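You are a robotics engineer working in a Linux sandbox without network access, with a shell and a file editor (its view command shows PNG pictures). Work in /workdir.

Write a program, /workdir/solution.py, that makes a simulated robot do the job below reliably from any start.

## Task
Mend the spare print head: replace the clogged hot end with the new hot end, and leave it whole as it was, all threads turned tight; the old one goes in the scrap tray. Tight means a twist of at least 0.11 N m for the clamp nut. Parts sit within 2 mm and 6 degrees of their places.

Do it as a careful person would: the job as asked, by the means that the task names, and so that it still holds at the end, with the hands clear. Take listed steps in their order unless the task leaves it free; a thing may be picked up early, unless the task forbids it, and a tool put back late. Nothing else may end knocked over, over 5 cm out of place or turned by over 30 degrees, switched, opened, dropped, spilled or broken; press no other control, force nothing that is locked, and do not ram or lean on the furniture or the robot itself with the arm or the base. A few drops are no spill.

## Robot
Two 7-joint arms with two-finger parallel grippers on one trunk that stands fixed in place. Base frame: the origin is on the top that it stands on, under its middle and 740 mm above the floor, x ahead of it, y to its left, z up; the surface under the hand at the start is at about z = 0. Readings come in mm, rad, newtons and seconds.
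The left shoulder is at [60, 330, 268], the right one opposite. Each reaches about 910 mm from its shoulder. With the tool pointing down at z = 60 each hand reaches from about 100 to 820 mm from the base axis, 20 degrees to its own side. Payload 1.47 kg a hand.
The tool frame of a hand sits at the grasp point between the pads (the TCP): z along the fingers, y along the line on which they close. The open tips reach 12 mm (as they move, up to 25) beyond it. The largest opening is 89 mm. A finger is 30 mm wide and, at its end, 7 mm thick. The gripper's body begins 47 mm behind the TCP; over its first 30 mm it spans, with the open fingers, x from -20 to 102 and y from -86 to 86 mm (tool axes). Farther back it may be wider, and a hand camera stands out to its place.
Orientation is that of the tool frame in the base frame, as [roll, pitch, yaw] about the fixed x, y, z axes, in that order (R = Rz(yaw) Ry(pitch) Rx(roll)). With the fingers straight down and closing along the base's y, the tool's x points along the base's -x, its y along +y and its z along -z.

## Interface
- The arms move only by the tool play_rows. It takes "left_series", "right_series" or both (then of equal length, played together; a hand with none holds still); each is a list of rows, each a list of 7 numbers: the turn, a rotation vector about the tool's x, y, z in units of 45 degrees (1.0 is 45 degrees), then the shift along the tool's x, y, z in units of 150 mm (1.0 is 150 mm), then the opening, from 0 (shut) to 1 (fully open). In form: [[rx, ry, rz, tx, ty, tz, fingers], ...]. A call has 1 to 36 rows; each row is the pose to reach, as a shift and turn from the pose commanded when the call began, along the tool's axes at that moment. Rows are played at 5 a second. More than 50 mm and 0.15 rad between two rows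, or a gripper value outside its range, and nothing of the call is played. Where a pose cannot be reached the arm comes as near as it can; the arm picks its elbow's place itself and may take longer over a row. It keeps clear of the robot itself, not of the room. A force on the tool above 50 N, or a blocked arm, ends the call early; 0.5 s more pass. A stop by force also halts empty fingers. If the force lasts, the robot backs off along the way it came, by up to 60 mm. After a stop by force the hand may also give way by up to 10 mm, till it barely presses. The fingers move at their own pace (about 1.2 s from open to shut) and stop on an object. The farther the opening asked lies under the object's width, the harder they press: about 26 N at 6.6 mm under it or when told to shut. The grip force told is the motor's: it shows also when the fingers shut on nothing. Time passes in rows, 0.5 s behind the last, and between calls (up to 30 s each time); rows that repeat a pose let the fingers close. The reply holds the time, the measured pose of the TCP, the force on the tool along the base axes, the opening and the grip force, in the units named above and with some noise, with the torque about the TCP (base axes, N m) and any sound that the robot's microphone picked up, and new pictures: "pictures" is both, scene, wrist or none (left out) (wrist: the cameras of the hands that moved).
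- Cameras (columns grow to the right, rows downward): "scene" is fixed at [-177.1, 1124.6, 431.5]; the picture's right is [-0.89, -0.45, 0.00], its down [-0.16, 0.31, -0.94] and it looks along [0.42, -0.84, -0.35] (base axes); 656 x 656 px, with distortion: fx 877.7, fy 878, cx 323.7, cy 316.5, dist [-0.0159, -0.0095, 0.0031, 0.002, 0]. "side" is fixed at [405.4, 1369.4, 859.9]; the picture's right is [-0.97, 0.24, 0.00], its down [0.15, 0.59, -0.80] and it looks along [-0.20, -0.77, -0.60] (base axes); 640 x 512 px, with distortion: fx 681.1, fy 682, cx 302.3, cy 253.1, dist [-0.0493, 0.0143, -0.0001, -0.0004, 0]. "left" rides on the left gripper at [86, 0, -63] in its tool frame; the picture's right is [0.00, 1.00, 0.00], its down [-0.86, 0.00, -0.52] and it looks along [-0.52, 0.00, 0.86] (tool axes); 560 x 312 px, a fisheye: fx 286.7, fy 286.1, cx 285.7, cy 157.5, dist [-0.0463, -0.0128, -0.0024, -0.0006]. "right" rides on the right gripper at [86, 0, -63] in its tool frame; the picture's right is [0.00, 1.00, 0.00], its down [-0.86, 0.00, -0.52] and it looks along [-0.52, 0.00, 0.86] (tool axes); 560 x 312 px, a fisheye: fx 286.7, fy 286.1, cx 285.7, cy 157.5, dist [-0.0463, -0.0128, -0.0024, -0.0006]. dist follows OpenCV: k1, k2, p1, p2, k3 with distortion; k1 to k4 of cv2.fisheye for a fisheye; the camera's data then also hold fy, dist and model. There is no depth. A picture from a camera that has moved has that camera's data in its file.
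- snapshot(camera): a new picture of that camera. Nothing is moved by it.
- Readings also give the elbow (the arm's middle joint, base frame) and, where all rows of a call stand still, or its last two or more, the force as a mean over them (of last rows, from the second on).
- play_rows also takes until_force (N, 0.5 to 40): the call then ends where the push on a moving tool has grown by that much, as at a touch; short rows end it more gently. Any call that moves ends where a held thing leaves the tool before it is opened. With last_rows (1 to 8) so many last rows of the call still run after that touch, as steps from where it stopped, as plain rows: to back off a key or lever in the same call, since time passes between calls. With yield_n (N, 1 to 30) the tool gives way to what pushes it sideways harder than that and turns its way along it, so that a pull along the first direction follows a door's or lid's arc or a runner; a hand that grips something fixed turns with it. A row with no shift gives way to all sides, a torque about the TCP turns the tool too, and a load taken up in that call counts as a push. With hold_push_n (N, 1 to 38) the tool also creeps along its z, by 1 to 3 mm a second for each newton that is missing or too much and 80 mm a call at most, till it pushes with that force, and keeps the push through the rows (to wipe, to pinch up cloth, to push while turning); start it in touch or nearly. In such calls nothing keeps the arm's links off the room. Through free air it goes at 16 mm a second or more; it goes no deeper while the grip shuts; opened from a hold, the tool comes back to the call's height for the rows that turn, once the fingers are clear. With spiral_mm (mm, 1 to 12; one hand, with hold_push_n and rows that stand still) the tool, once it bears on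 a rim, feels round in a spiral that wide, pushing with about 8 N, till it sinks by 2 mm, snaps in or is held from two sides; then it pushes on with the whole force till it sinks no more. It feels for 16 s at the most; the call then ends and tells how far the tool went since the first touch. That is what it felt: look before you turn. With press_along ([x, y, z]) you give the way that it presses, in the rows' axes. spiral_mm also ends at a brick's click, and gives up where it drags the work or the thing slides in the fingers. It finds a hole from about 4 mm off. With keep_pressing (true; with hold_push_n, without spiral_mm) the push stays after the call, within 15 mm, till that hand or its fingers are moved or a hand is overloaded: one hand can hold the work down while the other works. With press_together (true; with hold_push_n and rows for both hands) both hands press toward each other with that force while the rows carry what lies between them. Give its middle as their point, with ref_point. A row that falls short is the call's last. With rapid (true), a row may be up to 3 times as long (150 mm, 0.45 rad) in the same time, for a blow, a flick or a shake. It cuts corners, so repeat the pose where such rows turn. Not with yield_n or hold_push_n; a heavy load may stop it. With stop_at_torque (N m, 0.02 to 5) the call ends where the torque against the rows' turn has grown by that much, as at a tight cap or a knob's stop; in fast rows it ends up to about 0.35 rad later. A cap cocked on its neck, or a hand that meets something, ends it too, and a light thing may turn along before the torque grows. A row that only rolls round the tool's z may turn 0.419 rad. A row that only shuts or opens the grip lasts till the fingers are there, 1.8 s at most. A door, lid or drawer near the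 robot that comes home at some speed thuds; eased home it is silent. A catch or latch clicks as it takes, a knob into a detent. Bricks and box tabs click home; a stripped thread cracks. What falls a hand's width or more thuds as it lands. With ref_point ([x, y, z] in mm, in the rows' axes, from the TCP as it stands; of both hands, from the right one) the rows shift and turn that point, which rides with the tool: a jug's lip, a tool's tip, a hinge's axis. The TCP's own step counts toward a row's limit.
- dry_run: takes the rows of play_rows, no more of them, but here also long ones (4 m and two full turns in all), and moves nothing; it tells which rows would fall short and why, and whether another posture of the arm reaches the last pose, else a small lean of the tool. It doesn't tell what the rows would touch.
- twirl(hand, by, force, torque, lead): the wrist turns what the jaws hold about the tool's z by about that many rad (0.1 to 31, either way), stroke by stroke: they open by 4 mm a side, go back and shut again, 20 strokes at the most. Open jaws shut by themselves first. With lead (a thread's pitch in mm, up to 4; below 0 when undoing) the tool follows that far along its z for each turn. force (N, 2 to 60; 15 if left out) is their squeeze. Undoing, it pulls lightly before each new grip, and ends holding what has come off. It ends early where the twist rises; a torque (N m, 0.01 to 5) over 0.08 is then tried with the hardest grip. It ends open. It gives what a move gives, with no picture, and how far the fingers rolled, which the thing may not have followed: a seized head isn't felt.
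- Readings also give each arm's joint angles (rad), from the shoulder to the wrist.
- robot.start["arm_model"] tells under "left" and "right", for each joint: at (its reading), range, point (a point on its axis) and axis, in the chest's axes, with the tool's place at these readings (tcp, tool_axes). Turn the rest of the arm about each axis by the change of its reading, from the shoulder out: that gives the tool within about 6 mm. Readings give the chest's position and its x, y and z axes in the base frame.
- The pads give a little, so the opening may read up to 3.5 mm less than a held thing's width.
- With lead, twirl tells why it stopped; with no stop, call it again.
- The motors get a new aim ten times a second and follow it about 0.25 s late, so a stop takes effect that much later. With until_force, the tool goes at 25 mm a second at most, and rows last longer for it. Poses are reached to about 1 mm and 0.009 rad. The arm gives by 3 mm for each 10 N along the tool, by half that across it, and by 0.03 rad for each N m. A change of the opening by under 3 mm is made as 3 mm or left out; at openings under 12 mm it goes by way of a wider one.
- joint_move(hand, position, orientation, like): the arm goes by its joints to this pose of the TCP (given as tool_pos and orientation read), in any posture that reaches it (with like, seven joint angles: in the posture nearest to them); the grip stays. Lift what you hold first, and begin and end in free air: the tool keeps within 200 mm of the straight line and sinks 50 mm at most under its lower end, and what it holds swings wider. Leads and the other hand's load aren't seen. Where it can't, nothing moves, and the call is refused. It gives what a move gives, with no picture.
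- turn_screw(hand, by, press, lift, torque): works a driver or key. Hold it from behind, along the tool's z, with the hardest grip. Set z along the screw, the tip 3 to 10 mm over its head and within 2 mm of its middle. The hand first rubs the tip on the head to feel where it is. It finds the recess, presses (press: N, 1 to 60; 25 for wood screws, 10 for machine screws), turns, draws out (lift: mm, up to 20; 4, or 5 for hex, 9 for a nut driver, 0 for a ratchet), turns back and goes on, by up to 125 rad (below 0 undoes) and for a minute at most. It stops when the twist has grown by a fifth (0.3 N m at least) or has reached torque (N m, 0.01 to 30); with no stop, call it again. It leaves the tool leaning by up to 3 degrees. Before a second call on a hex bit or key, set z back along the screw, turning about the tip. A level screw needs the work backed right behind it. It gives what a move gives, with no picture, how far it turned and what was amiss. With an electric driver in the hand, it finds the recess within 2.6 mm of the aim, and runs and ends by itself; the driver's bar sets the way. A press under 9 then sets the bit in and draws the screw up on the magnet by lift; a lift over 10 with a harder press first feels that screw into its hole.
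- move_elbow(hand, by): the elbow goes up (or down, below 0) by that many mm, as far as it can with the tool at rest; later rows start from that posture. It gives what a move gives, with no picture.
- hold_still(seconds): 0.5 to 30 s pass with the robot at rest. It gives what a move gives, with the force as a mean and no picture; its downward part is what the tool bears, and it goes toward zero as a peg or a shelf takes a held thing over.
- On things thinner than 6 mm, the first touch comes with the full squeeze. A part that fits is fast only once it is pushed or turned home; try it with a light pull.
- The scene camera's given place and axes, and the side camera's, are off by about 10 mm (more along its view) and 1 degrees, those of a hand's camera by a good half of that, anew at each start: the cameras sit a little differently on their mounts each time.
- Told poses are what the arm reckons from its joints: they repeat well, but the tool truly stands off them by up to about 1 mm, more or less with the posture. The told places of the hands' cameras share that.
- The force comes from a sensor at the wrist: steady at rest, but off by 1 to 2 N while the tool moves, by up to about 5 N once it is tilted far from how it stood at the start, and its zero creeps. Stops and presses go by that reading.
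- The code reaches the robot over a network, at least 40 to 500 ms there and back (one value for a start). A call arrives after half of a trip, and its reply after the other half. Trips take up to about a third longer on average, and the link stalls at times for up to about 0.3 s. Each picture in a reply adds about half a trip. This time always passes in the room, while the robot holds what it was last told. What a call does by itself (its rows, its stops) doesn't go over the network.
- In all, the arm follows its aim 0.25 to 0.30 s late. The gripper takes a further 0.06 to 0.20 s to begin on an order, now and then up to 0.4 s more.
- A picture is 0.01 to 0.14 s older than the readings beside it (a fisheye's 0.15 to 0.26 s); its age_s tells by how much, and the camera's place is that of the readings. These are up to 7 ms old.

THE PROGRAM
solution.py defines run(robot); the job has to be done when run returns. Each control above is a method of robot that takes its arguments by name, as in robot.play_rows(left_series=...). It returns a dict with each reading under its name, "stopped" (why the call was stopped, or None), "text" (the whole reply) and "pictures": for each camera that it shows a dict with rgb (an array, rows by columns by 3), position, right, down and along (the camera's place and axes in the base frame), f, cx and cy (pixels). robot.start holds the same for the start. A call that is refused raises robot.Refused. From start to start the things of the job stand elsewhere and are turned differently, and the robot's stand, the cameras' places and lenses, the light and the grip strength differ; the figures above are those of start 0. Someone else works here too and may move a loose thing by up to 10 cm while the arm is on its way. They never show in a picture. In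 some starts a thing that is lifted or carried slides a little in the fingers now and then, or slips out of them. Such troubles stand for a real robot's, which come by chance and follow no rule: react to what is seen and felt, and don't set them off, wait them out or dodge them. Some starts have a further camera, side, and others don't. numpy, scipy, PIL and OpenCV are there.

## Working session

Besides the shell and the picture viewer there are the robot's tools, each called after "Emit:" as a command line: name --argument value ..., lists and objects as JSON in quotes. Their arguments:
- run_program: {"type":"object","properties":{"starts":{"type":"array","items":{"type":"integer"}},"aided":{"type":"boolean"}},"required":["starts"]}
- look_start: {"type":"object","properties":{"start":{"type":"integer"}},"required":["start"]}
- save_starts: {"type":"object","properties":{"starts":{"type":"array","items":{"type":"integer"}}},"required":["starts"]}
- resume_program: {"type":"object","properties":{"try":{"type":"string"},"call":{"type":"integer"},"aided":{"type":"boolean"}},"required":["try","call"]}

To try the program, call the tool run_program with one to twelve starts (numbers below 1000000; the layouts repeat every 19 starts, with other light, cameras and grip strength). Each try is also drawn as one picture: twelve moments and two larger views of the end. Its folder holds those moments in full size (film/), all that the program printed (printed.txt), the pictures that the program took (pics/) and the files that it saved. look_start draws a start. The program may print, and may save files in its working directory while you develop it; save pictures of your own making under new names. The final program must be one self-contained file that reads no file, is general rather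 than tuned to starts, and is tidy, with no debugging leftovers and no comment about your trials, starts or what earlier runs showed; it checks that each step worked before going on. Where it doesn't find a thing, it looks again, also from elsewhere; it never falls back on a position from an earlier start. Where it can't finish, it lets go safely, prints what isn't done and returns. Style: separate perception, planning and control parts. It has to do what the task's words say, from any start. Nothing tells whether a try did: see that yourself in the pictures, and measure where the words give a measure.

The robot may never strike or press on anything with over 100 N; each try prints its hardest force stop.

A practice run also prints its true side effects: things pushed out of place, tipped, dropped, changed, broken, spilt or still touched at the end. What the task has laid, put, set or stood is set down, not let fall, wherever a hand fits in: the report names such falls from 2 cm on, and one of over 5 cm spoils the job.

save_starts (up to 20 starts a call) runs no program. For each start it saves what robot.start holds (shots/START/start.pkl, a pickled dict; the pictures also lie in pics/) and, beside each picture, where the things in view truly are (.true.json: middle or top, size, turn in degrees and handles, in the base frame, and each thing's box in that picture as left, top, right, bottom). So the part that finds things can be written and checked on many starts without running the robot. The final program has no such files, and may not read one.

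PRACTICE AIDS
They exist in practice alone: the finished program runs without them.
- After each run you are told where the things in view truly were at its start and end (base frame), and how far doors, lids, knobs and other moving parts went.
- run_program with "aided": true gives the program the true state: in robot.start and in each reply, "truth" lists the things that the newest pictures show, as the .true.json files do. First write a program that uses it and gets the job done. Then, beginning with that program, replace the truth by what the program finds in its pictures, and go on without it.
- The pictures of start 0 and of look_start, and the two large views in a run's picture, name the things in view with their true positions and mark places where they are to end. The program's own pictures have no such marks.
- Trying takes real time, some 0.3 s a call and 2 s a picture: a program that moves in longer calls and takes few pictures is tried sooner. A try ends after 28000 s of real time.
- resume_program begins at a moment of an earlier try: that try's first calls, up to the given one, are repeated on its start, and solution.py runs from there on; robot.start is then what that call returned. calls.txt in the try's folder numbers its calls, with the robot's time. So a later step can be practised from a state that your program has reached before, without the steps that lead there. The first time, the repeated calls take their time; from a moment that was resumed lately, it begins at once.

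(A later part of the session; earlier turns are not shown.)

```bash
cd /workdir; wc -l src/*; cat src/e_job.py
```

```text
   123 src/a_head.py
   117 src/b0_cam.py
   121 src/b1_model.py
   101 src/b2_fit.py
   107 src/b3_map.py
   104 src/b4_find.py
   118 src/b5_things.py
   300 src/c0_plan.py
   285 src/c1_scene.py
   123 src/d0_arm.py
   488 src/e_job.py
  1987 total
class Job:
    """The steps of the job. One arm does the work; the other keeps out of its way."""
    PITCH = 0.8 / (2 * np.pi)       # of the nut's thread, in mm per rad
    TIGHT = 0.11

    def __init__(self, robot):
        self.robot = robot
        self.arms = [Arm(robot, 'left'), Arm(robot, 'right')]
        self.scene = Scene(np.vstack([MAST] + [arm.spheres() for arm in self.arms]),
                           [arm.kin.shoulder for arm in self.arms])

    def steps(self):
        scene = self.scene
        return [
            ('find the print head, the new hot end and the scrap tray', self.get_ready),
            ('take off the clamp nut', lambda: self.shift_part(scene.nut, self.park)),
            ('take off the fan shroud', lambda: self.shift_part(scene.shroud, self.park)),
            ('put the clogged hot end in the scrap tray', lambda: self.shift_part(scene.old, self.scrap)),
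            ('put in the new hot end', lambda: self.shift_part(scene.new, self.fit_hot_end)),
            ('put on the fan shroud', lambda: self.shift_part(scene.shroud, self.fit_shroud)),
            ('put on the clamp nut and tighten it', lambda: self.shift_part(scene.nut, self.fit_nut)),
        ]

    @property
    def other(self):
        return self.arms[self.arm is self.arms[0]]

    # ---- Getting about ------------------------------------------------------

    def rise(self):
        """Go straight up until the hand is clear of the low things."""
        clear = above(self.arm.aim, self.arm.hand)
        if clear[2, 3] > self.arm.aim[2, 3] + 1:
            self.arm.line(clear)

    def travel(self, options, near=()):
        """Go to the first pose of the best option, and give that option's index."""
        arm, reason = self.arm, None
        for _ in range(6):
            self.rise()
            index, way = self.scene.plan(arm.planner, arm.q, arm.hand, self.other.spheres(), options, near)
            reason = arm.follow(way)
            if not reason:
                return index
            options = [(cost + 3 * (k == index), poses) for k, (cost, poses) in enumerate(options)]
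        raise OutOfReach(f'the arm did not get there: {reason}')

    def can_travel(self, options):
        try:
            self.travel(options)
        except OutOfReach:
            return False
        return True

    def picture(self):
        picture = self.arm.picture()
        if self.arm.load is None:
            self.scene.bench.add(picture)
        return picture

    # ---- Finding things -----------------------------------------------------

    def get_ready(self):
        scene = self.scene
        self.survey()
        scene.head.at = next(iter(scene.candidates(scene.head, scene.bench.pictures)), None)
        if scene.head.at is None:
            self.search(scene.head)
        scene.place_head(scene.head.at)
        for thing in (scene.tray, scene.new):
            thing.at = next(iter(scene.candidates(thing, scene.bench.pictures, scene.head.middle)), None)
        self.arm = max(self.arms, key=self.unfitness)
        self.change_hands()
        scene.find_tall_things()
        for thing in (scene.new, scene.tray):
            if not self.confirm(thing, scene.candidates(thing, scene.bench.pictures, scene.head.middle)[:5]):
                self.search(thing)
        scene.bench.count_as_bare(scene.new.box())

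    def change_hands(self):
        """Set down what is held, go out of the way and let the other arm take over."""
        scene = self.scene
        if self.arm.load:
            self.park(self.arm.load)
        self.can_travel(scene.rests(self.arm.kin.shoulder))
        self.arm, scene.head.kind = self.other, scene.head_kind()
        for thing in (scene.head, scene.tray):
            if not self.arm.camera.calibrated and thing.at is not None:
                with contextlib.suppress(Trouble):
                    self.calibrate(thing)
        if not self.arm.camera.calibrated:
            raise Trouble(f'the {self.arm.side} hand gets no good view of the work')
        scene.place_head(scene.head.at)

    def survey(self):
        """Look over the bench from high up, going further out only as far as it is seen to reach."""
        scene = self.scene
        for arm in self.arms:
            scene.bench.add(Picture(arm.camera, self.robot.start['pictures'][arm.side]['rgb'], arm.tool, arm.width))
            if arm.tool[2, 3] < 330:
                arm.line(raised(arm.aim, 330 - arm.tool[2, 3]))
        for self.arm in self.arms[::-1]:
            side = np.sign(self.arm.kin.shoulder[1])
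            for y, xs in ((110, (340, 230)), (130, (170, 230)), (330, (400, 300, 230)), (560, (330, 230, 130))):
                scene.outline = scene.bench.outline()
                if any(self.can_travel(scene.views((x, side * y, 0), 470, [Scene.STEEP])) for x in xs):
                    self.picture()
        scene.outline, scene.leaflets = scene.bench.outline(), scene.bench.leaflets()

    def unfitness(self, arm):
        """How ill an arm is placed for the job."""
        scene = self.scene
        idle = self.arms[arm is self.arms[0]]
        base = np.vstack([idle.planner.body(idle.q, idle.hand)[0], [*idle.kin.shoulder, 140]])

        def cost(options, part, *near):
            return scene.least_cost(arm.planner, hand_spheres(part.hold.opening), base, options, near)

        def grips(part):
            return scene.descents(part, part.hold.ways(part)[:5])

        total = cost(scene.strokes(False), scene.nut, scene.head)
        total += sum(cost(grips(part), part, scene.head) for part in (scene.shroud, scene.old))
        if scene.new.at is not None:
            total += min(6, cost(grips(scene.new), scene.new, scene.new))
        if scene.tray.at is not None:
            total += min(15, cost([(c, [above(at @ scene.old.grip), at @ scene.old.grip]) for c, at in scene.in_tray()],
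                                  scene.old, scene.tray))
        return total + abs(norm(scene.head.at[:2, 3] - arm.kin.shoulder[:2]) - 400) / 200

    def look_round(self, thing, distances):
        """Pictures of a thing from these distances, each from as new a side as the arm can manage."""
        visited = []

        def sameness(T):
            gaps = [abs(wrap(yaw_of(T) - yaw_of(seen))) + abs(T[2, 3] - seen[2, 3]) / 150 for seen in visited]
            return 1.5 - min(gaps + [1.5])

        for k, distance in enumerate(distances):
            point = thing.middle + 35 * np.array([np.cos(2.6 * k), np.sin(2.6 * k), 0])
            if any(self.can_travel([(cost + 5 * sameness(poses[0]), poses) for cost, poses in self.scene.views(point, d)])
                   for d in (distance, 300)):
                visited.append(self.arm.tool)
                yield self.picture()

    def calibrate(self, thing):
        """Look at a thing from all sides, to learn both its pose and how the camera sits on the hand."""
        scene, camera = self.scene, self.arm.camera
        sightings = (thing.spot(picture, scene.filter_for(thing)) for picture in self.look_round(thing, 4 * (260, 185, 185)))
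        sightings = list(itertools.islice(filter(None, sightings), 6))
        if len(sightings) < 4:
            raise Trouble(f'the {thing.name} is not seen well')
        for _ in range(3):
            thing.at = fuse(sightings, thing.at, (10, 10, 1e-3, 1e-5, 1e-5, 0.2), calibrate=camera)
            sightings = [Sighting(thing.model, s.picture, thing.at, (2, 2, 2, 0.01, 0.01, 0.03)) for s in sightings]
        camera.calibrated = True

    def glance(self, thing):
        """Tells whether a close look shows a thing standing about where it is believed to be."""
        return (any(self.can_travel(self.scene.views(thing.middle, distance)) for distance in (230, 320))
                and thing.spot(self.picture(), self.scene.filter_for(thing)))

    def study(self, part):
        """Tells whether looks from three sides show a part, any way up, about where it is believed to be."""
        scene, pictures = self.scene, list(self.look_round(part, (200, 185, 185)))
        screens = [(scene.head_model(), scene.head.at)]
        return len(pictures) > 1 and part.study(pictures, scene.head.at, screens, scene.doubt_for(part))

    def confirm(self, thing, places):
        """Take a closer look at the places where a thing may be. Tells whether it is found."""
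        for thing.at in places:
            if self.glance(thing) if thing.upright else self.study(thing):
                return True
        return False

    def search(self, thing):
        """Look for a thing round where it was last, then farther off. A part may have tumbled."""
        scene, tried = self.scene, []
        last, radius = (self.arm.tool[:2, 3], np.inf) if thing.at is None else (thing.at[:2, 3], 550)
        if thing in scene.parts:
            thing.upright = thing.seated = False
        for point in scene.lookouts(last, radius):
            if any(self.can_travel(scene.views((*point, 0), distance, (0.25, 0.5))) for distance in (340, 450)):
                places = [at for at in scene.candidates(thing, [self.picture()], last)
                          if sum(norm((at - other)[:2, 3]) < 25 for other in tried) < 2][:3]
                tried += places
                if self.confirm(thing, places):
                    return
        thing.at = None
        raise Trouble(f'the {thing.name} is not to be found')

    def sight_head(self, picture, but=None):
        """The head's pose as the arm reckons it in its present posture."""
        scene, part = self.scene, self.arm.load
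        screens = [(part.model, picture.tool @ part.held)] if part else []
        sighting = Sighting(scene.head_model(but), picture, scene.head.at, (2, 2, 1, 0.003, 0.003, 0.02), screens=screens)
        if sighting.support < 0.3:
            raise Trouble('the print head does not look as it should')
        return fuse([sighting], scene.head.at, (0.7, 0.7, 0.4, 0.001, 0.001, 0.004))

    def sits_well(self, picture):
        """Measure how the part sits in the hand. Tells whether that is about as it was gripped."""
        part = self.arm.load
        return abs(self.arm.width - part.hold.width) < 2.5 and part.measure_held(picture)

    def sight_load(self):
        """Take a picture, making sure in it that the part sits well in the hand."""
        picture = self.picture()
        if not self.sits_well(picture):
            raise Askew(f'the {self.arm.load.name} does not sit in the hand as it should')
        return picture

    # ---- Taking and setting down --------------------------------------------

    def shift_part(self, part, deliver):
        """Take a part and deliver it; if it slips out or ends up amiss, find it and begin again."""
        scene = self.scene
        for _ in range(24):
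            try:
                if part.held is None:
                    self.unscrew() if part is scene.nut and part.seated else self.pick(part)
                if part.makeshift:
                    self.park(part)
                elif deliver(part):
                    return
            except Slipped:
                self.arm.release()
                self.search(part)
                if part is scene.old and beside(scene.tray.box(), part.middle) == 0 and part.middle[2] < 20:
                    return
            except Askew:
                part.makeshift = True
            except OutOfReach:
                self.change_hands()
        raise Trouble(f'the {part.name} does not get to its place')

    def reach_for(self, part):
        """Go over a part with the fingers open for it. Gives the part's spin and the grip in which to take it."""
        scene = self.scene
        ways = {hold: ways for hold in part.holds for ways in [hold.ways(part)] if ways}
        self.rise()
        for part.hold in sorted(ways, key=lambda hold: ways[hold][0][0]):
            self.arm.fingers(part.hold.opening)
            with contextlib.suppress(OutOfReach):
                options = scene.descents(part, ways[part.hold])
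                return ways[part.hold][self.travel(options, [scene.head if part.seated else part])][1:]
        raise OutOfReach(f'the {part.name} lies where it cannot be gripped')

    def pick(self, part):
        arm = self.arm
        for attempt in range(8):
            spin, grip = self.reach_for(part)
            if self.home_in(part, spin @ grip) and self.shut_on(part):
                arm.take(part, inv(grip), makeshift=grip is not part.grip)
                if arm.line(raised(arm.aim, 20), step=3, until_force=15):
                    raise Trouble(f'the {part.name} does not come free')
                return self.rise()
            if not part.seated and (attempt % 3 == 2 or not part.upright):
                self.search(part)
        raise Trouble(f'the {part.name} could not be gripped')

    def home_in(self, part, grip):
        """Bring the open fingers down round a part, looking twice on the way. Tells whether they got there."""
        arm = self.arm
        for height in (35, 12):
            expected = part.at
            if part.seated:
                part.at = self.sight_head(self.picture()) @ part.seat
            elif part.upright and not part.spot(self.picture(), self.scene.filter_for(part)):
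                self.search(part)
                return False
            moved = untwist(inv(expected) @ part.at)
            if norm(moved[:3]) + 60 * norm(moved[3:]) > 12 or arm.line(raised(part.at @ grip, height), until_force=8):
                return False
        return not arm.line(part.at @ grip, step=1.5, until_force=5)

    def shut_on(self, part):
        self.arm.fingers(0)
        if abs(self.arm.width - part.hold.width) < 3.5:
            return True
        self.arm.fingers(part.hold.opening)
        return False

    def lower(self, goal, height, below):
        """Feel the way down from a height over a pose. Gives the height left at the touch."""
        arm = self.arm
        if not arm.line(raised(goal, height), until_force=6):
            arm.line(raised(goal, -below), step=0.6, until_force=3.5)
        return arm.tool[2, 3] - goal[2, 3]

    def carry_over(self, part, places, near=()):
        """Carry a part over the best of these places (cost, pose), and give that place."""
        hand = self.arm.hand
        options = [(cost, [above(T, hand), T]) for cost, place in places for T in [part.carrier(place)]]
        return places[self.travel(options, near)][1]

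    def set_down(self, part, place, slack=6):
        """Set the part down on its place and let go, unless something is in the way. Tells whether it did."""
        if self.lower(part.carrier(place), 9, 4) > slack:
            return False
        self.arm.release()
        part.at, part.upright = place, True
        self.arm.line(raised(self.arm.aim, 45), step=8)
        return True

    def park(self, part):
        scene, shunned = self.scene, []
        for _ in range(6):
            place = self.carry_over(part, scene.parking(part, shunned))
            part.makeshift = part.makeshift or not self.sits_well(self.picture())
            if self.set_down(part, place, 45 if part.makeshift else 6 + 10 * len(shunned)):
                if part.makeshift or not part.spot(self.picture(), scene.filter_for(part)):
                    self.search(part)
                return True
            shunned.append(place[:2, 3])
        raise Trouble(f'there is no free place for the {part.name}')

    def scrap(self, part):
        scene, tray = self.scene, self.scene.tray
        for _ in range(6):
            expected = tray.at
            place = self.carry_over(part, scene.in_tray(), [tray])
            picture = self.sight_load()
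            if not tray.spot(picture, scene.filter_for(tray), [(part.model, picture.tool @ part.held)]):
                self.search(tray)
            elif norm(tray.at - expected) < 15 and self.set_down(part, tray.at @ inv(expected) @ place):
                self.picture()
                return True
        raise Trouble(f'the {part.name} does not get into the tray')

    # ---- Putting the head together ------------------------------------------

    def insert(self, part, seat, proud=0.0):
        """Lower the held part onto a seat in the head, feeling for the way in if it catches. Gives the head's pose."""
        goal = part.carrier(self.scene.head.at @ seat)
        for aside in (0, 0, 0.8, -0.8, 0, 1.5, -1.5):
            self.arm.line(raised(goal, 28), step=10)
            head = self.sight_head(self.sight_load())
            goal = raised(part.carrier(head @ shift(y=aside) @ seat), proud)
            height = self.lower(goal, 12, 2.5)
            if height < 2.8 or self.slide_in(head[:3, 0]) > min(4, height - 2.5):
                return head
        raise Trouble(f'the {part.name} does not go into its place')

    def slide_in(self, along):
        """Slide the part to and fro on the rim that it rests on until it sinks. Gives how far it sank."""
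        arm = self.arm
        start, level = arm.aim, arm.tool[2, 3]
        for way in (-1.5, 1.5, -3, 3):
            arm.rub(pose(way * along) @ start)
            if arm.tool[2, 3] < level - 1:
                arm.rub(arm.tool)
                break
        return level - arm.tool[2, 3]

    def inspect(self, part):
        """From just above, see how far a part lies off its seat. Gives that, or None, and the picture."""
        self.arm.line(raised(self.arm.aim, 30), step=8)
        picture = self.picture()
        head = self.sight_head(picture)
        part.at = head @ part.seat
        return part.misfit(picture, head, [(self.scene.head_model(part), head)]), picture

    def seat(self, part):
        """Carry a part to the head, put it in its seat and let go."""
        self.carry_over(part, [(0, self.scene.head.at @ part.seat)], [self.scene.head])
        self.sight_load()
        self.insert(part, part.seat)
        self.arm.release()
        part.seated = True

    def fit_hot_end(self, part):
        self.seat(part)
        for _ in range(12):
            misfit, picture = self.inspect(part)
            if misfit is None or norm(misfit[:3]) > 3:
                return False
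            roll = heater_roll(picture, part.at)
            if abs(roll) < 0.05:
                return True
            options = self.scene.rollings(part, roll)
            _, start, end = options[self.travel(options, [self.scene.head])][1]
            if self.home_in(part, inv(part.at) @ start) and self.shut_on(part):
                self.arm.line(self.arm.aim @ inv(start) @ end, angle_step=0.04)
                self.arm.fingers(part.hold.opening)
        print(f'The heater block of the {part.name} may not be square.')
        return True

    def fit_shroud(self, part):
        self.seat(part)
        misfit, _ = self.inspect(part)
        return misfit is not None and norm(misfit[:3]) < 2 and norm(misfit[3:]) < 0.06

    # ---- The clamp nut ------------------------------------------------------

    def reach_over_nut(self, tighten):
        """Go over the nut's stud. Gives the grip at which strokes begin, in the nut's frame, and their angle."""
        options = self.scene.strokes(tighten)
        _, start, end = options[self.travel(options, [self.scene.head])][1]
        return inv(self.scene.head.at @ NUT_SEAT) @ start, untwist(inv(start) @ end)[5]

    def regrip_nut(self, start):
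        """Let go of the nut, roll back to where strokes begin and grip it again. Gives the force with open fingers."""
        self.arm.fingers(self.scene.nut.hold.opening)
        self.arm.roll(start)
        force = self.arm.read('wrist_force')
        if not self.shut_on(self.scene.nut):
            raise Slipped('the clamp nut is not between the fingers')
        return force

    def unscrew(self):
        """Turn the nut off, stroke by stroke, with a light pull that lifts it once it is free."""
        arm, nut = self.arm, self.scene.nut
        arm.fingers(nut.hold.opening)
        grip, angle = self.reach_over_nut(tighten=False)
        if not any(self.home_in(nut, grip) or self.rise() for _ in range(3)):
            raise Trouble('the fingers do not get round the clamp nut')
        start = nut.at @ grip
        for _ in range(int(80 / abs(angle))):
            unloaded = self.regrip_nut(start)
            arm.line(raised(start, 3.2) @ turn(angle))
            pull = (unloaded - arm.read('wrist_force'))[2]
            if pull < 2 and not arm.line(raised(arm.aim, 12), step=1, until_force=7):
                arm.take(nut, inv(nut.grip) @ shift(z=3))
                return self.rise()
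        raise Trouble('the clamp nut does not come off')

    def fit_nut(self, nut):
        arm = self.arm
        grip, angle = self.reach_over_nut(tighten=True)
        self.sight_load()
        stud = self.insert(nut, NUT_SEAT @ grip @ inv(nut.grip), proud=5) @ NUT_SEAT
        start = stud @ grip
        arm.line(stud @ turn(-angle) @ inv(stud) @ raised(arm.aim, -1), angle_step=0.1, stop_at_torque=0.1)
        arm.release()
        nut.seated = True

        def stroke(by, torque, speed):
            """Tells whether the twist rose to this torque."""
            self.regrip_nut(start)
            arm.line(raised(start, -0.2 - self.PITCH * by) @ turn(by), angle_step=speed, stop_at_torque=torque)
            return 'torque' in (arm.reading['stopped'] or '')

        tight, firm_tries = False, 0
        for _ in range(int(60 / angle)):
            if stroke(angle, 0.07, 0.14):
                stroke(min(angle, 1.2), 1.7 * self.TIGHT, 0.04)
                tight, firm_tries = stroke(min(angle, 0.6), 1.2 * self.TIGHT, 0.03), firm_tries + 1
            if tight or firm_tries == 5:
                break
        arm.fingers(nut.hold.opening)
        misfit, _ = self.inspect(nut)
        down = misfit is not None and misfit[2] < 2
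        if down and not tight:
            raise Trouble('the clamp nut cannot be felt to be tight')
        return down

    # ---- Ending -------------------------------------------------------------

    def withdraw(self):
        """Set down what is still held, at a free place or else right below, and take the hand up and clear."""
        arm = self.arm
        with contextlib.suppress(Trouble, self.robot.Refused):
            if arm.load:
                self.park(arm.load)
        with contextlib.suppress(Trouble, self.robot.Refused):
            if arm.load:
                arm.line(raised(arm.aim, 20 - arm.aim[2, 3]), until_force=4)
        with contextlib.suppress(Trouble, self.robot.Refused):
            arm.load = None
            if arm.opening == 0:
                arm.fingers(arm.width + 10)
            self.rise()
            if self.scene.head.at is not None:
                self.travel(self.scene.views(self.scene.head.at[:3, 3], 330))


def run(robot):
    job = Job(robot)
    steps = job.steps()
    try:
        while steps:
            steps[0][1]()
            steps.pop(0)
    except (Trouble, robot.Refused) as reason:
        print(f'Stopped: {reason}. Not done: ' + '; '.join(name for name, _ in steps) + '.')
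    job.withdraw()
```

```bash
cd /workdir; cat src/a_head.py src/c0_plan.py src/c1_scene.py src/d0_arm.py
```

```text
"""Replace the clogged hot end of the spare print head.

Lengths are in mm, angles in rad, poses are 4 x 4 matrices in the base frame.
PERCEPTION finds the things in the hand cameras' pictures, PLANNING chooses
postures, routes and places, CONTROL moves the arms and does the job.
"""
import collections
import contextlib
import functools
import itertools

import cv2
import numpy as np
from scipy import ndimage
from scipy.sparse import csgraph, csr_matrix
from scipy.spatial import ConvexHull, cKDTree
from scipy.spatial.transform import Rotation


class Trouble(Exception):
    """A step could not be done."""


class OutOfReach(Trouble):
    """The arm has no clear posture or way for what is wanted."""


class Slipped(Trouble):
    """A held part has left the fingers."""


class Askew(Trouble):
    """A held part has to be set down and taken again."""


# =============================================================================
# GEOMETRY
# =============================================================================

def rot(axis, angle):
    """Rotation matrices about the x (0), y (1) or z (2) axis."""
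    angle = np.asarray(angle, float)
    R = np.zeros(angle.shape + (3, 3))
    j, k = (axis + 1) % 3, (axis + 2) % 3
    R[..., axis, axis] = 1
    R[..., j, j] = R[..., k, k] = np.cos(angle)
    R[..., k, j] = np.sin(angle)
    R[..., j, k] = -np.sin(angle)
    return R


def pose(position=(0, 0, 0), R=np.eye(3)):
    T = np.zeros(np.broadcast_shapes(np.shape(position)[:-1], R.shape[:-2]) + (4, 4))
    T[..., :3, :3], T[..., :3, 3], T[..., 3, 3] = R, position, 1
    return T


def shift(x=0.0, y=0.0, z=0.0):
    return pose((x, y, z))


def turn(angle, axis=2):
    return pose(R=rot(axis, angle))


def flat(x, y, z, yaw):
    return pose((x, y, z), rot(2, yaw))


def twist(v):
    """The pose of a shift v[:3] and a rotation vector v[3:]."""
    return pose(v[:3], Rotation.from_rotvec(v[3:]).as_matrix())


def untwist(T):
    return np.r_[T[:3, 3], Rotation.from_matrix(T[:3, :3]).as_rotvec()]


def apply(T, points):
    return np.asarray(points, float) @ T[:3, :3].T + T[:3, 3]


def rotate(R, v):
    return np.einsum('...ij,...j->...i', R, v)


def transposed(R):
    return np.swapaxes(R, -1, -2)


def yaw_of(T):
    return np.arctan2(T[1, 0], T[0, 0])


def compass(count):
    return np.arange(count) * 2 * np.pi / count


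def beyond(outline, points):
    """How far points lie outside an outline of half planes (nx, ny, offset)."""
    return (points[..., :2] @ outline[:, :2].T + outline[:, 2]).max(-1)


def bounds(at, corners):
    """The box round these corners of a thing at a pose: its frame and its half sizes."""
    low, high = np.min(corners, axis=0), np.max(corners, axis=0)
    return at @ pose((low + high) / 2), (high - low) / 2


def beside(box, points):
    """How far points lie to the side of an upright box."""
    frame, half = box
    return norm(np.maximum(abs(apply(inv(frame), points)[..., :2]) - half[:2], 0), axis=-1)


def wrap(angle):
    return (angle + np.pi) % (2 * np.pi) - np.pi


inv = np.linalg.inv
norm = np.linalg.norm
DOWN = turn(np.pi, 0)       # a tool that points down, its camera on the +x side


# =============================================================================
# PLANNING
# =============================================================================

class Kinematics:
    """One arm: spherical shoulder, elbow, offset wrist."""
    UPPER = np.array([52.5, 0, 293])
    FORE = np.array([-77.5, 0, 342.5])
    WRIST = np.array([-76.0, 0, 247])

    def __init__(self, start, side):
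        model = start['arm_model'][side]
        self.shoulder = np.add(start['chest position'], model['point'][0])
        self.mirror = np.sign(model['axis'][0][2])
        self.sign = np.array([self.mirror, 1] * 3 + [self.mirror])
        self.low, self.high = np.array(model['range']).T

    def frames(self, q):
        """The frames of the base, the six links and the tool: (..., 8, 4, 4)."""
        q = np.asarray(q) * self.sign
        R = [np.broadcast_to(np.eye(3), q.shape[:-1] + (3, 3))]
        for i in range(7):
            R.append(R[-1] @ rot(1 if i % 2 else 2, q[..., i]))
        R[7] = R[7] @ rot(2, np.pi)
        shoulder = np.broadcast_to(self.shoulder, q.shape[:-1] + (3,))
        elbow = shoulder + R[3] @ self.UPPER
        wrist = elbow + R[4] @ self.FORE
        origins = [shoulder] * 4 + [elbow, wrist, wrist, wrist + R[6] @ self.WRIST]
        return pose(np.stack(origins, -2), np.stack(R, -3))

    def tool(self, q):
        return self.frames(q)[..., 7, :, :]

    def solve(self, T, roll):
        """The four postures (..., 4, 7) that reach T with a wrist roll; nan where none does."""
        q7 = np.asarray(roll) * self.mirror
        R6 = T[..., :3, :3] @ rot(2, -np.pi - q7)
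        reach = T[..., :3, 3] - R6 @ self.WRIST - self.shoulder
        q7 = np.broadcast_to(q7, reach.shape[:-1])
        a, b = norm(self.UPPER), norm(self.FORE)
        bend = np.arctan2(self.UPPER[0], self.UPPER[2]) - np.arctan2(self.FORE[0], self.FORE[2])
        postures = []
        with np.errstate(invalid='ignore', divide='ignore'):
            q4 = np.arccos(((reach ** 2).sum(-1) - a * a - b * b) / (2 * a * b)) + bend
            reach4 = rotate(rot(1, -q4), self.UPPER) + self.FORE
            reach6 = rotate(transposed(R6), reach)
            swing = np.arcsin(-reach6[..., 1] / reach4[..., 0])
            for q5 in (swing, np.pi - swing):
                reach5 = rotate(rot(2, -q5), reach4)
                q6 = np.arctan2(reach5[..., 0], reach5[..., 2]) - np.arctan2(reach6[..., 0], reach6[..., 2])
                R3 = R6 @ rot(1, -q6) @ rot(2, -q5) @ rot(1, -q4)
                for s in (1, -1):
                    q1 = np.arctan2(s * R3[..., 1, 2], s * R3[..., 0, 2])
                    q2 = s * np.arccos(np.clip(R3[..., 2, 2], -1, 1))
                    q3 = np.arctan2(s * R3[..., 2, 1], -s * R3[..., 2, 0])
                    postures.append(np.stack([q1, q2, q3, q4, wrap(q5), wrap(q6), q7], -1))
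        return np.stack(postures, -2) * self.sign

    def room(self, q):
        """How far postures are from the nearest joint limit."""
        return np.nan_to_num(np.minimum(q - self.low, self.high - q).min(-1), nan=-1.0)

    def postures(self, T):
        q = self.solve(T, np.linspace(-2.9, 2.9, 97)).reshape(-1, 7)
        return q[self.room(q) > 0.06]

    def follow(self, q, T):
        """For each posture the nearest one that reaches T; nan where there is none near."""
        rolls = q[:, 6:] + np.linspace(-0.3, 0.3, 13)
        found = self.solve(T, rolls).reshape(len(q), -1, 7)
        gap = np.where(self.room(found) > 0.04, norm(found - q[:, None], axis=-1), np.inf)
        best = found[np.arange(len(q)), gap.argmin(1)]
        best[gap.min(1) > 0.9] = np.nan
        return best


def beads(*knots):
    """Spheres (x, y, z, r) strung along a line of knots."""
    knots = np.array(knots, float)
    parts = [knots[:1]]
    for a, b in zip(knots, knots[1:]):
        count = int(np.ceil(norm((b - a)[:3]) / (0.9 * min(a[3], b[3]))))
        parts.append(np.linspace(a, b, count + 1)[1:])
    return np.vstack(parts)


# The right arm's base and links as spheres in their frames; the left arm is its mirror image.
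LINKS = (
    np.vstack([beads((0, 0, -250, 50), (0, 0, -110, 48), (0, 0, -30, 52)), [(0, 0, -290, 68), (-75, 0, -228, 30)]]),
    beads((0, -5, 0, 52), (0, 70, 0, 52)),
    beads((0, 70, 45, 52), (0, 70, 95, 52), (0, 0, 95, 48), (0, 0, 215, 43)),
    beads((-0, 0, 240, 42), (20, 22, 275, 42), (52.5, 22, 293, 42), (52.5, -55, 293, 42)),
    beads((0, -58, 0, 42), (-77, -65, 85, 42), (-77, 0, 85, 42), (-77, 0, 175, 42)),
    beads((0, -10, -150, 34), (0, -50, -110, 30), (0, -65, -60, 30), (0, -60, 0, 32)),
    np.vstack([beads((0, 0, 0, 42), (0, -35, 0, 42)), beads((-38, 0, 0, 41), (-76, 0, 0, 40), (-76, 0, 40, 40))]),
)
MAST = np.vstack([beads((0, 0, 15, 55), (0, 0, 55, 40)), beads((0, 0, 100, 24), (-160, 0, 700, 24)), [(-130, 0, 820, 90)]])
BRACKET = (shift(-26, 0, 86), np.array([98, 32, 12]))
OPEN = 88.7


def tip_reach(opening):
    """How far the finger tips reach beyond the TCP."""
    return np.interp(opening, (0, 20, 30, 44, 60, 75, OPEN), (24.3, 25.3, 24.9, 23.7, 21.3, 17.6, 12.4))


def hand_spheres(opening):
    """The gripper and its camera as spheres in the tool frame."""
    tip, half = tip_reach(opening), opening / 2
    knuckle = np.interp(opening, (0, 20, 44, OPEN), (54, 62, 72, 86)), np.interp(opening, (20, 44, OPEN), (-45, -52, -72))
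    side = [(x, half + 3.5, tip - 4.5, 4.5) for x in (-11, 0, 11)]
    side += [(x, half + 2, tip - 1.5, 1.5) for x in (-14, 14)]
    side += [(x, half + 7.5, tip - z, 9) for x in (-7, 7) for z in (20, 35)]
    side += [(0, half + 15, tip - 56, 17), (0, knuckle[0] - 15, knuckle[1], 18), (0, 28, -72, 26), (0, 20, -112, 35)]
    middle = [(0, 0, -70, 25), (0, 0, -145, 44), (0, 0, -175, 50), (-38, 0, -103, 26),
              (93, 0, -83, 22), (72, 0, -100, 14), (52, 0, -114, 14)]
    return np.vstack([side, np.multiply(side, (1, -1, 1, 1)), middle])


class Obstacles:
    """What an arm has to stay clear of: a floor level, the walls, boxes (pose, half sizes) and spheres."""
    OVERHANG = 45       # how far the arms may go beyond the outline of the bench

    def __init__(self, floor, outline, boxes, spheres):
        self.floor, self.outline, self.boxes = floor, outline, [BRACKET, *boxes]
        self.spheres = np.vstack([MAST, spheres])

    def distance(self, points):
        gap = np.minimum(points[..., 2] - self.floor, self.OVERHANG - beyond(self.outline, points))
        for frame, half in self.boxes:
            outside = abs(apply(inv(frame), points)) - half
            np.minimum(gap, norm(np.maximum(outside, 0), axis=-1) + np.minimum(outside.max(-1), 0), out=gap)
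        squares = (points ** 2).sum(-1)[..., None] - 2 * points @ self.spheres[:, :3].T + (self.spheres[:, :3] ** 2).sum(-1)
        return np.minimum(gap, (np.sqrt(abs(squares)) - self.spheres[:, 3]).min(-1))

    def clearance(self, tools, hand):
        """The least gap of a hand's spheres at each of these tool poses."""
        centres = hand[:, :3] @ transposed(tools[..., :3, :3]) + tools[..., None, :3, 3]
        return (self.distance(centres) - hand[:, 3]).min(-1)


def tilt_of(tools):
    """How far tools lean from pointing straight down."""
    return np.arccos(np.clip(-tools[..., 2, 2], -1, 1))


def waypoints(poses):
    """These poses, with more put between them until the steps are short."""
    dense = [poses[0]]
    for a, b in zip(poses, poses[1:]):
        way = untwist(inv(a) @ b)
        count = int(max(norm(way[:3]) / 55, norm(way[3:]) / 0.27)) + 1
        dense += [a @ twist(way * k / count) for k in range(1, count + 1)]
    return np.array(dense)


class Planner:
    """Clear postures of one arm, and routes between them."""
    MARGIN = 16.0
    SELF_MARGIN = 12.0          # on top of that, since the robot refuses to come close to itself
    EFFORT = np.array([1, 1, 0.7, 1, 0.7, 0.7, 0.4])

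    def __init__(self, kinematics):
        self.kin = kinematics
        self.links = [spheres * (1, kinematics.mirror, 1, 1) for spheres in LINKS]
        self.random = np.random.default_rng(0)
        self.shunned = []       # postures that the robot would not take

    def body(self, q, hand):
        """The spheres of each of the eight bodies in the base frame."""
        frames = self.kin.frames(q)
        bodies = []
        for i, spheres in enumerate(self.links + [hand]):
            centres = spheres[:, :3] @ transposed(frames[..., i, :3, :3]) + frames[..., i, None, :3, 3]
            radii = np.broadcast_to(spheres[:, 3:], centres.shape[:-1] + (1,))
            bodies.append(np.concatenate([centres, radii], -1))
        return bodies

    def self_clearance(self, bodies):
        gap = np.inf
        for near, far in (((0, 1, 2), (5, 6, 7)), ((0, 1), (4,)), ((3, 4), (7,))):
            a = np.concatenate([bodies[i] for i in near], -2)[..., None, :]
            b = np.concatenate([bodies[i] for i in far], -2)[..., None, :, :]
            gap = np.minimum(gap, (norm(a[..., :3] - b[..., :3], axis=-1) - a[..., 3] - b[..., 3]).min((-1, -2)))
        return gap

    def arm_clearance(self, q, hand, obstacles):
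        """The least gap of the links to the obstacles, and of the arm and hand to themselves."""
        bodies = self.body(q, hand)
        links = np.concatenate(bodies[3:7], -2)
        gap = np.minimum((obstacles.distance(links[..., :3]) - links[..., 3]).min(-1),
                         self.self_clearance(bodies) - self.SELF_MARGIN)
        for posture in self.shunned:
            gap = np.minimum(gap, 50 * norm((q - posture) * self.EFFORT, axis=-1))
        return gap

    def clearance(self, q, hand, obstacles):
        """The least gap of the whole arm in each of these postures."""
        return np.concatenate([np.minimum(self.arm_clearance(batch, hand, obstacles), obstacles.clearance(self.kin.tool(batch), hand))
                               for batch in np.array_split(q, len(q) // 200 + 1)])

    def rate(self, q, poses, hand, obstacles):
        """The cost of working through these tool poses from each posture; inf where it can't be done."""
        cost = np.zeros(len(q))
        for T in poses:
            live = np.isfinite(cost)
            if not live.any():
                break
            after = self.kin.follow(q[live], T)
            gap = np.nan_to_num(self.arm_clearance(after, hand, obstacles), nan=-1.0)
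            strain = np.maximum(0, 35 - gap) / 8 + 15 * np.maximum(0, 0.3 - self.kin.room(after))
            cost[live] = np.maximum(cost[live], np.where(gap > 10, strain, np.inf))
            q = q.copy()
            q[live] = after
        return cost

    def entries(self, poses, hand, obstacles):
        """The postures at the first pose from which all the poses can be worked through, with their costs."""
        q = self.kin.postures(poses[0])
        cost = self.rate(q, poses, hand, obstacles)
        return q[np.isfinite(cost)], cost[np.isfinite(cost)]

    def route(self, start, goals, costs, hand, obstacles):
        """Waypoints from start to the cheapest goal in reach, and its index. The tool leans no more than it has to."""
        own = self.clearance(start[None], hand, obstacles)[0]
        costs = costs + np.where(self.clearance(goals, hand, obstacles) > min(own, 4), 0, np.inf)
        distances = norm((goals - start) * self.EFFORT, axis=1)

        def passable(a, b):
            q = np.linspace(a, b, int(abs(b - a).max() / 0.035) + 2)
            tools = self.kin.tool(q)
            if tilt_of(tools).max() > max(tilt, tilt_of(tools[[0, -1]]).max() + 0.1):
                return False
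            # Close to either end the route may be as tight as that end is.
            way = np.r_[0, np.cumsum(norm(np.diff(tools[:, :3, 3], axis=0), axis=1))]
            gap = self.clearance(q, hand, obstacles)
            need = np.minimum(np.minimum(gap[0] + way / 10, gap[-1] + (way[-1] - way) / 10) - 1.5, self.MARGIN)
< truncated lines 362-561 >
...   for box in boxes + self.doubtful:
                free &= beside(box, points) > 4
            return free
        return allowed

    def candidates(self, thing, pictures, around=None):
        """Where the thing may be, the likeliest first: what matches well, in several pictures, and near a point."""
        matches = [match for picture in pictures for match in thing.kind.candidates(picture, self.filter_for(thing))]
        matches, places = ranked(matches), []
        while matches and matches[0][0] > (0.3 if thing.upright else 0.2):
            best = matches[0][1]
            near = [norm(apply(at - best, thing.kind.centre)) < 30 for _, at in matches]
            scores = [score for (score, _), close in zip(matches, near) if close]
            distance = 0 if around is None else norm(best[:2, 3] - around[:2])
            places.append((scores[0] + 0.1 * sum(scores[1:3]) - max(0, distance - 200) / 800, best))
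            matches = [match for match, close in zip(matches, near) if not close]
        return [at for _, at in ranked(places)]

    def head_boxes(self):
        """The pieces of the head as it is now, its two studs, the rail under it and the rail's foot plate."""
        pieces = [solid.corners for solid in CARRIAGE.solids]
        pieces += [apply(part.seat, solid.corners) for part in self.parts if part.seated for solid in part.model.solids]
        pieces += np.array([[(20, -17, 0), (26, 17, 68)], [(-10, -55, 0), (10, 55, 24)], [(-20, -75, 0), (20, 75, 3)]]).tolist()
        return [bounds(self.head.at, [*corners, (*corners[0][:2], 0)]) for corners in pieces]

    def tray_walls(self):
        return [bounds(self.tray.at, [(x * s, y * s, 0), (65 * s, 50 * s, 25)]) for x, y in ((62, -50), (-65, 47)) for s in (1, -1)]

    def obstacles(self, spheres, near=None):
        """For travel, everything low counts as a raised floor. For work near things, the others count one by one."""
        if self.leaflets is None:
            return Obstacles(self.TALL, self.outline, [], spheres)
        boxes = [(leaflet @ LEAN @ shift(33, 0, 153), np.array([37, 214, 157])) for leaflet in self.leaflets]
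        boxes += [(leaflet @ shift(140, 0, 80), np.array([57, 214, 80])) for leaflet in self.leaflets]
        boxes += self.doubtful
        if near is None:
            return Obstacles(self.LOW, self.outline, boxes, spheres)
        boxes += [thing.box() for thing in self.standing(self.tray) if thing not in near]
        boxes += [] if self.tray.at is None or self.tray in near else self.tray_walls()
        return Obstacles(-50, self.outline, boxes + ([] if self.head in near else self.head_boxes()), spheres)

    def entries(self, planner, poses, hand, spheres, near):
        """The postures, with their costs, from which an arm can work through these poses."""
        poses, free = waypoints(poses), self.obstacles(spheres)
        gap = (self.obstacles(spheres, near) if len(poses) > 1 else free).clearance(poses, hand).min()
        if gap < -2 or free.clearance(poses[0], hand) < 5:
            return np.zeros((0, 7)), np.zeros(0)
        q, cost = planner.entries(poses, hand, free)
        return q, cost + max(0, 20 - gap) / 5 + max(0, 3 - gap)

    def plan(self, planner, q, hand, spheres, options, near):
        """The cheapest option that an arm can work through from posture q, and the waypoints to its first pose."""
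        goals, costs, owners, best = [], [], [], np.inf
        for index in np.argsort([cost for cost, _ in options], kind='stable'):
            cost, poses = options[index]
            if cost > best or len(goals) >= 40:
                break
            postures, strains = self.entries(planner, poses, hand, spheres, near)
            if len(postures):
                goals.append(postures)
                costs.append(cost + strains)
                owners += [index] * len(postures)
                best = min(best, (costs[-1] + norm((postures - q) * planner.EFFORT, axis=1)).min())
        if not goals:
            raise OutOfReach('no clear posture for the arm')
        way, goal = planner.route(q, np.vstack(goals), np.concatenate(costs), hand, self.obstacles(spheres))
        return owners[goal], way

    def least_cost(self, planner, hand, spheres, options, near):
        """The cost of the first option, from the cheapest on, that an arm could work through."""
        for cost, poses in sorted(options, key=lambda option: option[0]):
            _, strains = self.entries(planner, poses, hand, spheres, near)
            if len(strains):
                return cost + strains.min()
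        return np.inf

    # Each of the following gives options: a cost, and the tool poses to work through.

    def views(self, point, distance, leans=(0, 0.25, 0.5)):
        """Poses from which the camera has a point in the middle of its picture."""
        return [(lean, [flat(*point, yaw) @ DOWN @ turn(lean, 1) @ turn(-self.STEEP, 1) @ shift(z=-distance)
                        @ turn(self.STEEP, 1) @ shift(-86, 0, 63)]) for lean in leans for yaw in compass(12)]

    def rests(self, shoulder):
        """Poses for an idle hand, high up and far from the work."""
        work = np.array([thing.at[:2, 3] for thing in [self.head, *self.standing()]])
        places = shoulder[:2] + [(r * np.cos(a), r * np.sin(a)) for r in (300, 420) for a in compass(12)]
        return [(max(0, 650 - norm(work - place, axis=1).min()) / 40, [flat(*place, 420, yaw) @ DOWN])
                for place in places for yaw in compass(4)]

    def descents(self, part, ways):
        """Ways to come down on a part and take it."""
        return [(cost, [above(T, part.hold.hand), T]) for cost, spin, grip in ways for T in [part.at @ spin @ grip]]

    def rollings(self, part, roll):
        """Ways to roll a hot end back in its fork: over it, gripping it at a lean, and leaning the other way."""
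        options = []
        for span, share in itertools.product((0.44, 0.2), (0.5, 0, 1)):
            by = np.clip(roll, -span, span)
            start, end = (part.at @ turn(by * k, 0) @ shift(z=1.5) @ part.grip for k in (share, share - 1))
            if abs(by) * max(share, 1 - share) < 0.23:
                options.append((10 * abs(roll - by) + abs(share - 0.5), [above(start), start, end]))
        return options

    def strokes(self, tighten):
        """Ways to turn the nut: over it, at the start of a stroke, and at its end."""
        nut = self.head.at @ NUT_SEAT
        return [((2.6 - span) * 2, [above(start), start, start @ turn(span if tighten else -span)])
                for span in (2.6, 2.0, 1.5, 1.0, 0.6) for start in [nut @ turn(yaw) @ self.nut.grip for yaw in compass(18)]]

    def parking(self, part, shunned):
        """Costs and poses of free places near the head for a part to stand."""
        room = ndimage.distance_transform_edt(self.bench.bare)[::5, ::5].ravel() * self.bench.CELL
        points = self.bench.cells[::5, ::5].reshape(-1, 3)
        for box in [thing.box() for thing in self.standing(part)] + self.head_boxes():
            room = np.minimum(room, beside(box, points))
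        for point in shunned:
            room = np.minimum(room, norm(points[:, :2] - point, axis=1))
        spare = room - (32 if part is self.nut else 50)
        cost = norm(points - self.head.at[:3, 3], axis=1) / 70 + np.maximum(0, 25 - spare) / 15 + np.where(spare < 0, np.inf, 0)
        for shoulder in self.shoulders:
            cost += np.maximum(0, 240 - norm(points[:, :2] - shoulder[:2], axis=1)) / 25
        if part is not self.new:
            cost += np.maximum(0, 130 - norm(points - self.new.at[:3, 3], axis=1)) / 25
        places = []
        while len(places) < 30 and np.isfinite(cost.min()):
            places.append((cost.min(), points[cost.argmin()]))
            cost[norm(points - places[-1][1], axis=1) < 35] = np.inf
        stances = [(cost, shift(*-apply(at, part.kind.centre)[:2]) @ at) for cost, at in part.hold.stances(inv(part.held))[:3]]
        return [(a + b + part.makeshift * self.random.uniform(0, 3), flat(*point, yaw) @ stance)
                for a, point in places for b, stance in stances for yaw in compass(8)]

    def in_tray(self):
        """Costs and poses of places for the old hot end on the tray's floor."""
        return [(abs(x) / 20 + abs(np.sin(yaw)), self.tray.at @ flat(x, 0, 4 + HOT_ENDS.height, yaw))
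                for x in (0, -15, 15) for yaw in compass(12)]

    def lookouts(self, around, radius):
        """Points that cover the bench within a radius of a place, the nearest first."""
        points, chosen = self.bench.top(), [around]
        points = points[norm(points - around, axis=1) < radius]
        points = points[np.argsort(norm(points - around, axis=1))]
        while True:
            points = points[norm(points - chosen[-1], axis=1) > 170]
            if not len(points):
                return chosen
            chosen.append(points[0])


# =============================================================================
# CONTROL
# =============================================================================

class Arm:
    """Moves one arm and keeps its latest readings."""

    def __init__(self, robot, side):
        self.robot, self.side, self.reading = robot, side, robot.start
        self.kin = Kinematics(robot.start, side)
        self.planner = Planner(self.kin)
        self.camera = Camera(robot.start['pictures'][side], self.tool)
        self.aim = self.tool                    # the pose last commanded
        self.opening = self.width               # the opening last commanded
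        self.load = None                        # the part that the hand holds
        self.bumps = 0                          # how often it has met something on a way that was planned as clear

    def read(self, name):
        return np.array(self.reading[f'{self.side}_{name}'], float)

    @property
    def tool(self):
        return pose(self.read('tool_pos'), Rotation.from_euler('xyz', self.read('orientation')).as_matrix())

    @property
    def q(self):
        return self.read('joint angles')

    @property
    def width(self):
        return float(self.read('grip_width'))

    @property
    def hand(self):
        """The hand as spheres, with its load and with room to let go of it."""
        if self.load:
            return np.vstack([hand_spheres(self.load.hold.opening), self.load.spheres()])
        return hand_spheres(self.width)

    def spheres(self):
        return np.vstack(self.planner.body(self.q, self.hand))

    def note(self, reading, target):
        """Take in the reply to a move. Tells why the move ended early, if it did."""
        self.reading = reading
        gap = untwist(inv(target) @ self.tool)
        early = reading['stopped'] or ('out of reach' if 'out of reach' in reading['text'] else None)
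        self.aim = self.tool if early or norm(gap[:3]) > 6 or norm(gap[3:]) > 0.05 else target
        if self.load and self.width < self.load.hold.width - 6:
            raise Slipped(f'the {self.load.name} slipped out of the fingers')
        return early

    def play(self, poses, **options):
        """Go through these poses, one in each row."""
        grip = min(1.0, self.opening / OPEN)
        rows = [untwist(inv(self.aim) @ T) for T in poses]
        series = [[*map(float, row[3:] / (np.pi / 4)), *map(float, row[:3] / 150), grip] for row in rows]
        return self.note(self.robot.play_rows(**{f'{self.side}_series': series}, **options), poses[-1])

    def line(self, target, step=25.0, angle_step=0.14, **options):
        """Move straight to a pose, by steps of this size in each row."""
        start, way = self.aim, untwist(inv(self.aim) @ target)
        count = int(np.clip(np.ceil(max(norm(way[:3]) / step, norm(way[3:]) / angle_step)), 1, 34))
        early = self.play([start @ twist(way * k / count) for k in range(1, count + 1)] + [target], **options)
        if early and 'until_force' in options and norm(way[:3]) > 1:
            # After a touch the commanded pose lies on the line, as far along as the tool got.
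            self.aim = start @ twist(way * ((inv(start) @ self.tool)[:3, 3] @ way[:3] / (way[:3] @ way[:3])))
        return early

    def rub(self, target):
        """Slide slowly to a place, at whatever height keeps a light push downward."""
        way = (target - self.aim)[:3, 3] * (1, 1, 0)
        shares = np.minimum(1, np.arange(1, 27) * 0.25 / (norm(way) + 0.01))
        self.play([pose(way * share) @ self.aim for share in shares[:max(10, (shares < 1).sum() + 1)]], hold_push_n=3)
        self.aim = raised(self.aim, (self.tool - self.aim)[2, 3] - 0.8)

    def roll(self, target):
        """Get onto the axis of a pose that is near, and roll round it quickly to that pose."""
        angle = untwist(inv(target) @ self.aim)[5]
        return self.play([target @ turn(a) for a in np.linspace(angle, 0, int(abs(angle) / 0.4) + 2)] + [target])

    def fingers(self, opening):
        if opening != self.opening:
            self.opening = opening
            self.play([self.aim] * 2)

    def take(self, part, held, makeshift=False):
        self.load, part.held, part.makeshift, part.seated = part, held, makeshift, False

    def release(self):
        """Open the fingers; the part is believed to stay where they had it."""
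        part, self.load = self.load, None
        if part:
            part.at, part.held = self.tool @ part.held, None
            self.fingers(part.hold.opening)

    def picture(self):
        self.note(self.robot.hold_still(seconds=0.5), self.aim)
        rgb = self.robot.snapshot(camera=self.side)['pictures'][self.side]['rgb']
        return Picture(self.camera, rgb, self.tool, self.width)

    def follow(self, postures):
        """Go through postures by the joints, in steps short enough to keep to the planned way. Tells why not."""
        for goal in postures:
            start = self.q
            for q in np.linspace(start, goal, int(np.ceil(abs(goal - start).max() / 0.5)) + 1)[1:]:
                T = self.kin.tool(q)
                angles = Rotation.from_matrix(T[:3, :3]).as_euler('xyz')
                try:
                    early = self.note(self.robot.joint_move(hand=self.side, position=T[:3, 3].tolist(),
                                                            orientation=angles.tolist(), like=q.tolist()), T)
                    self.bumps += bool(self.reading['stopped'] or 'leant on' in self.reading['text'])
                except self.robot.Refused as refusal:
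                    early = str(refusal)
                if self.bumps > 2:
                    raise Trouble(f'the {self.side} arm keeps meeting things that it has not seen')
                if early or abs(self.q - q).max() > 0.7:
                    self.planner.shunned.append(q)
                    return early or 'it took another posture'
        return None
```

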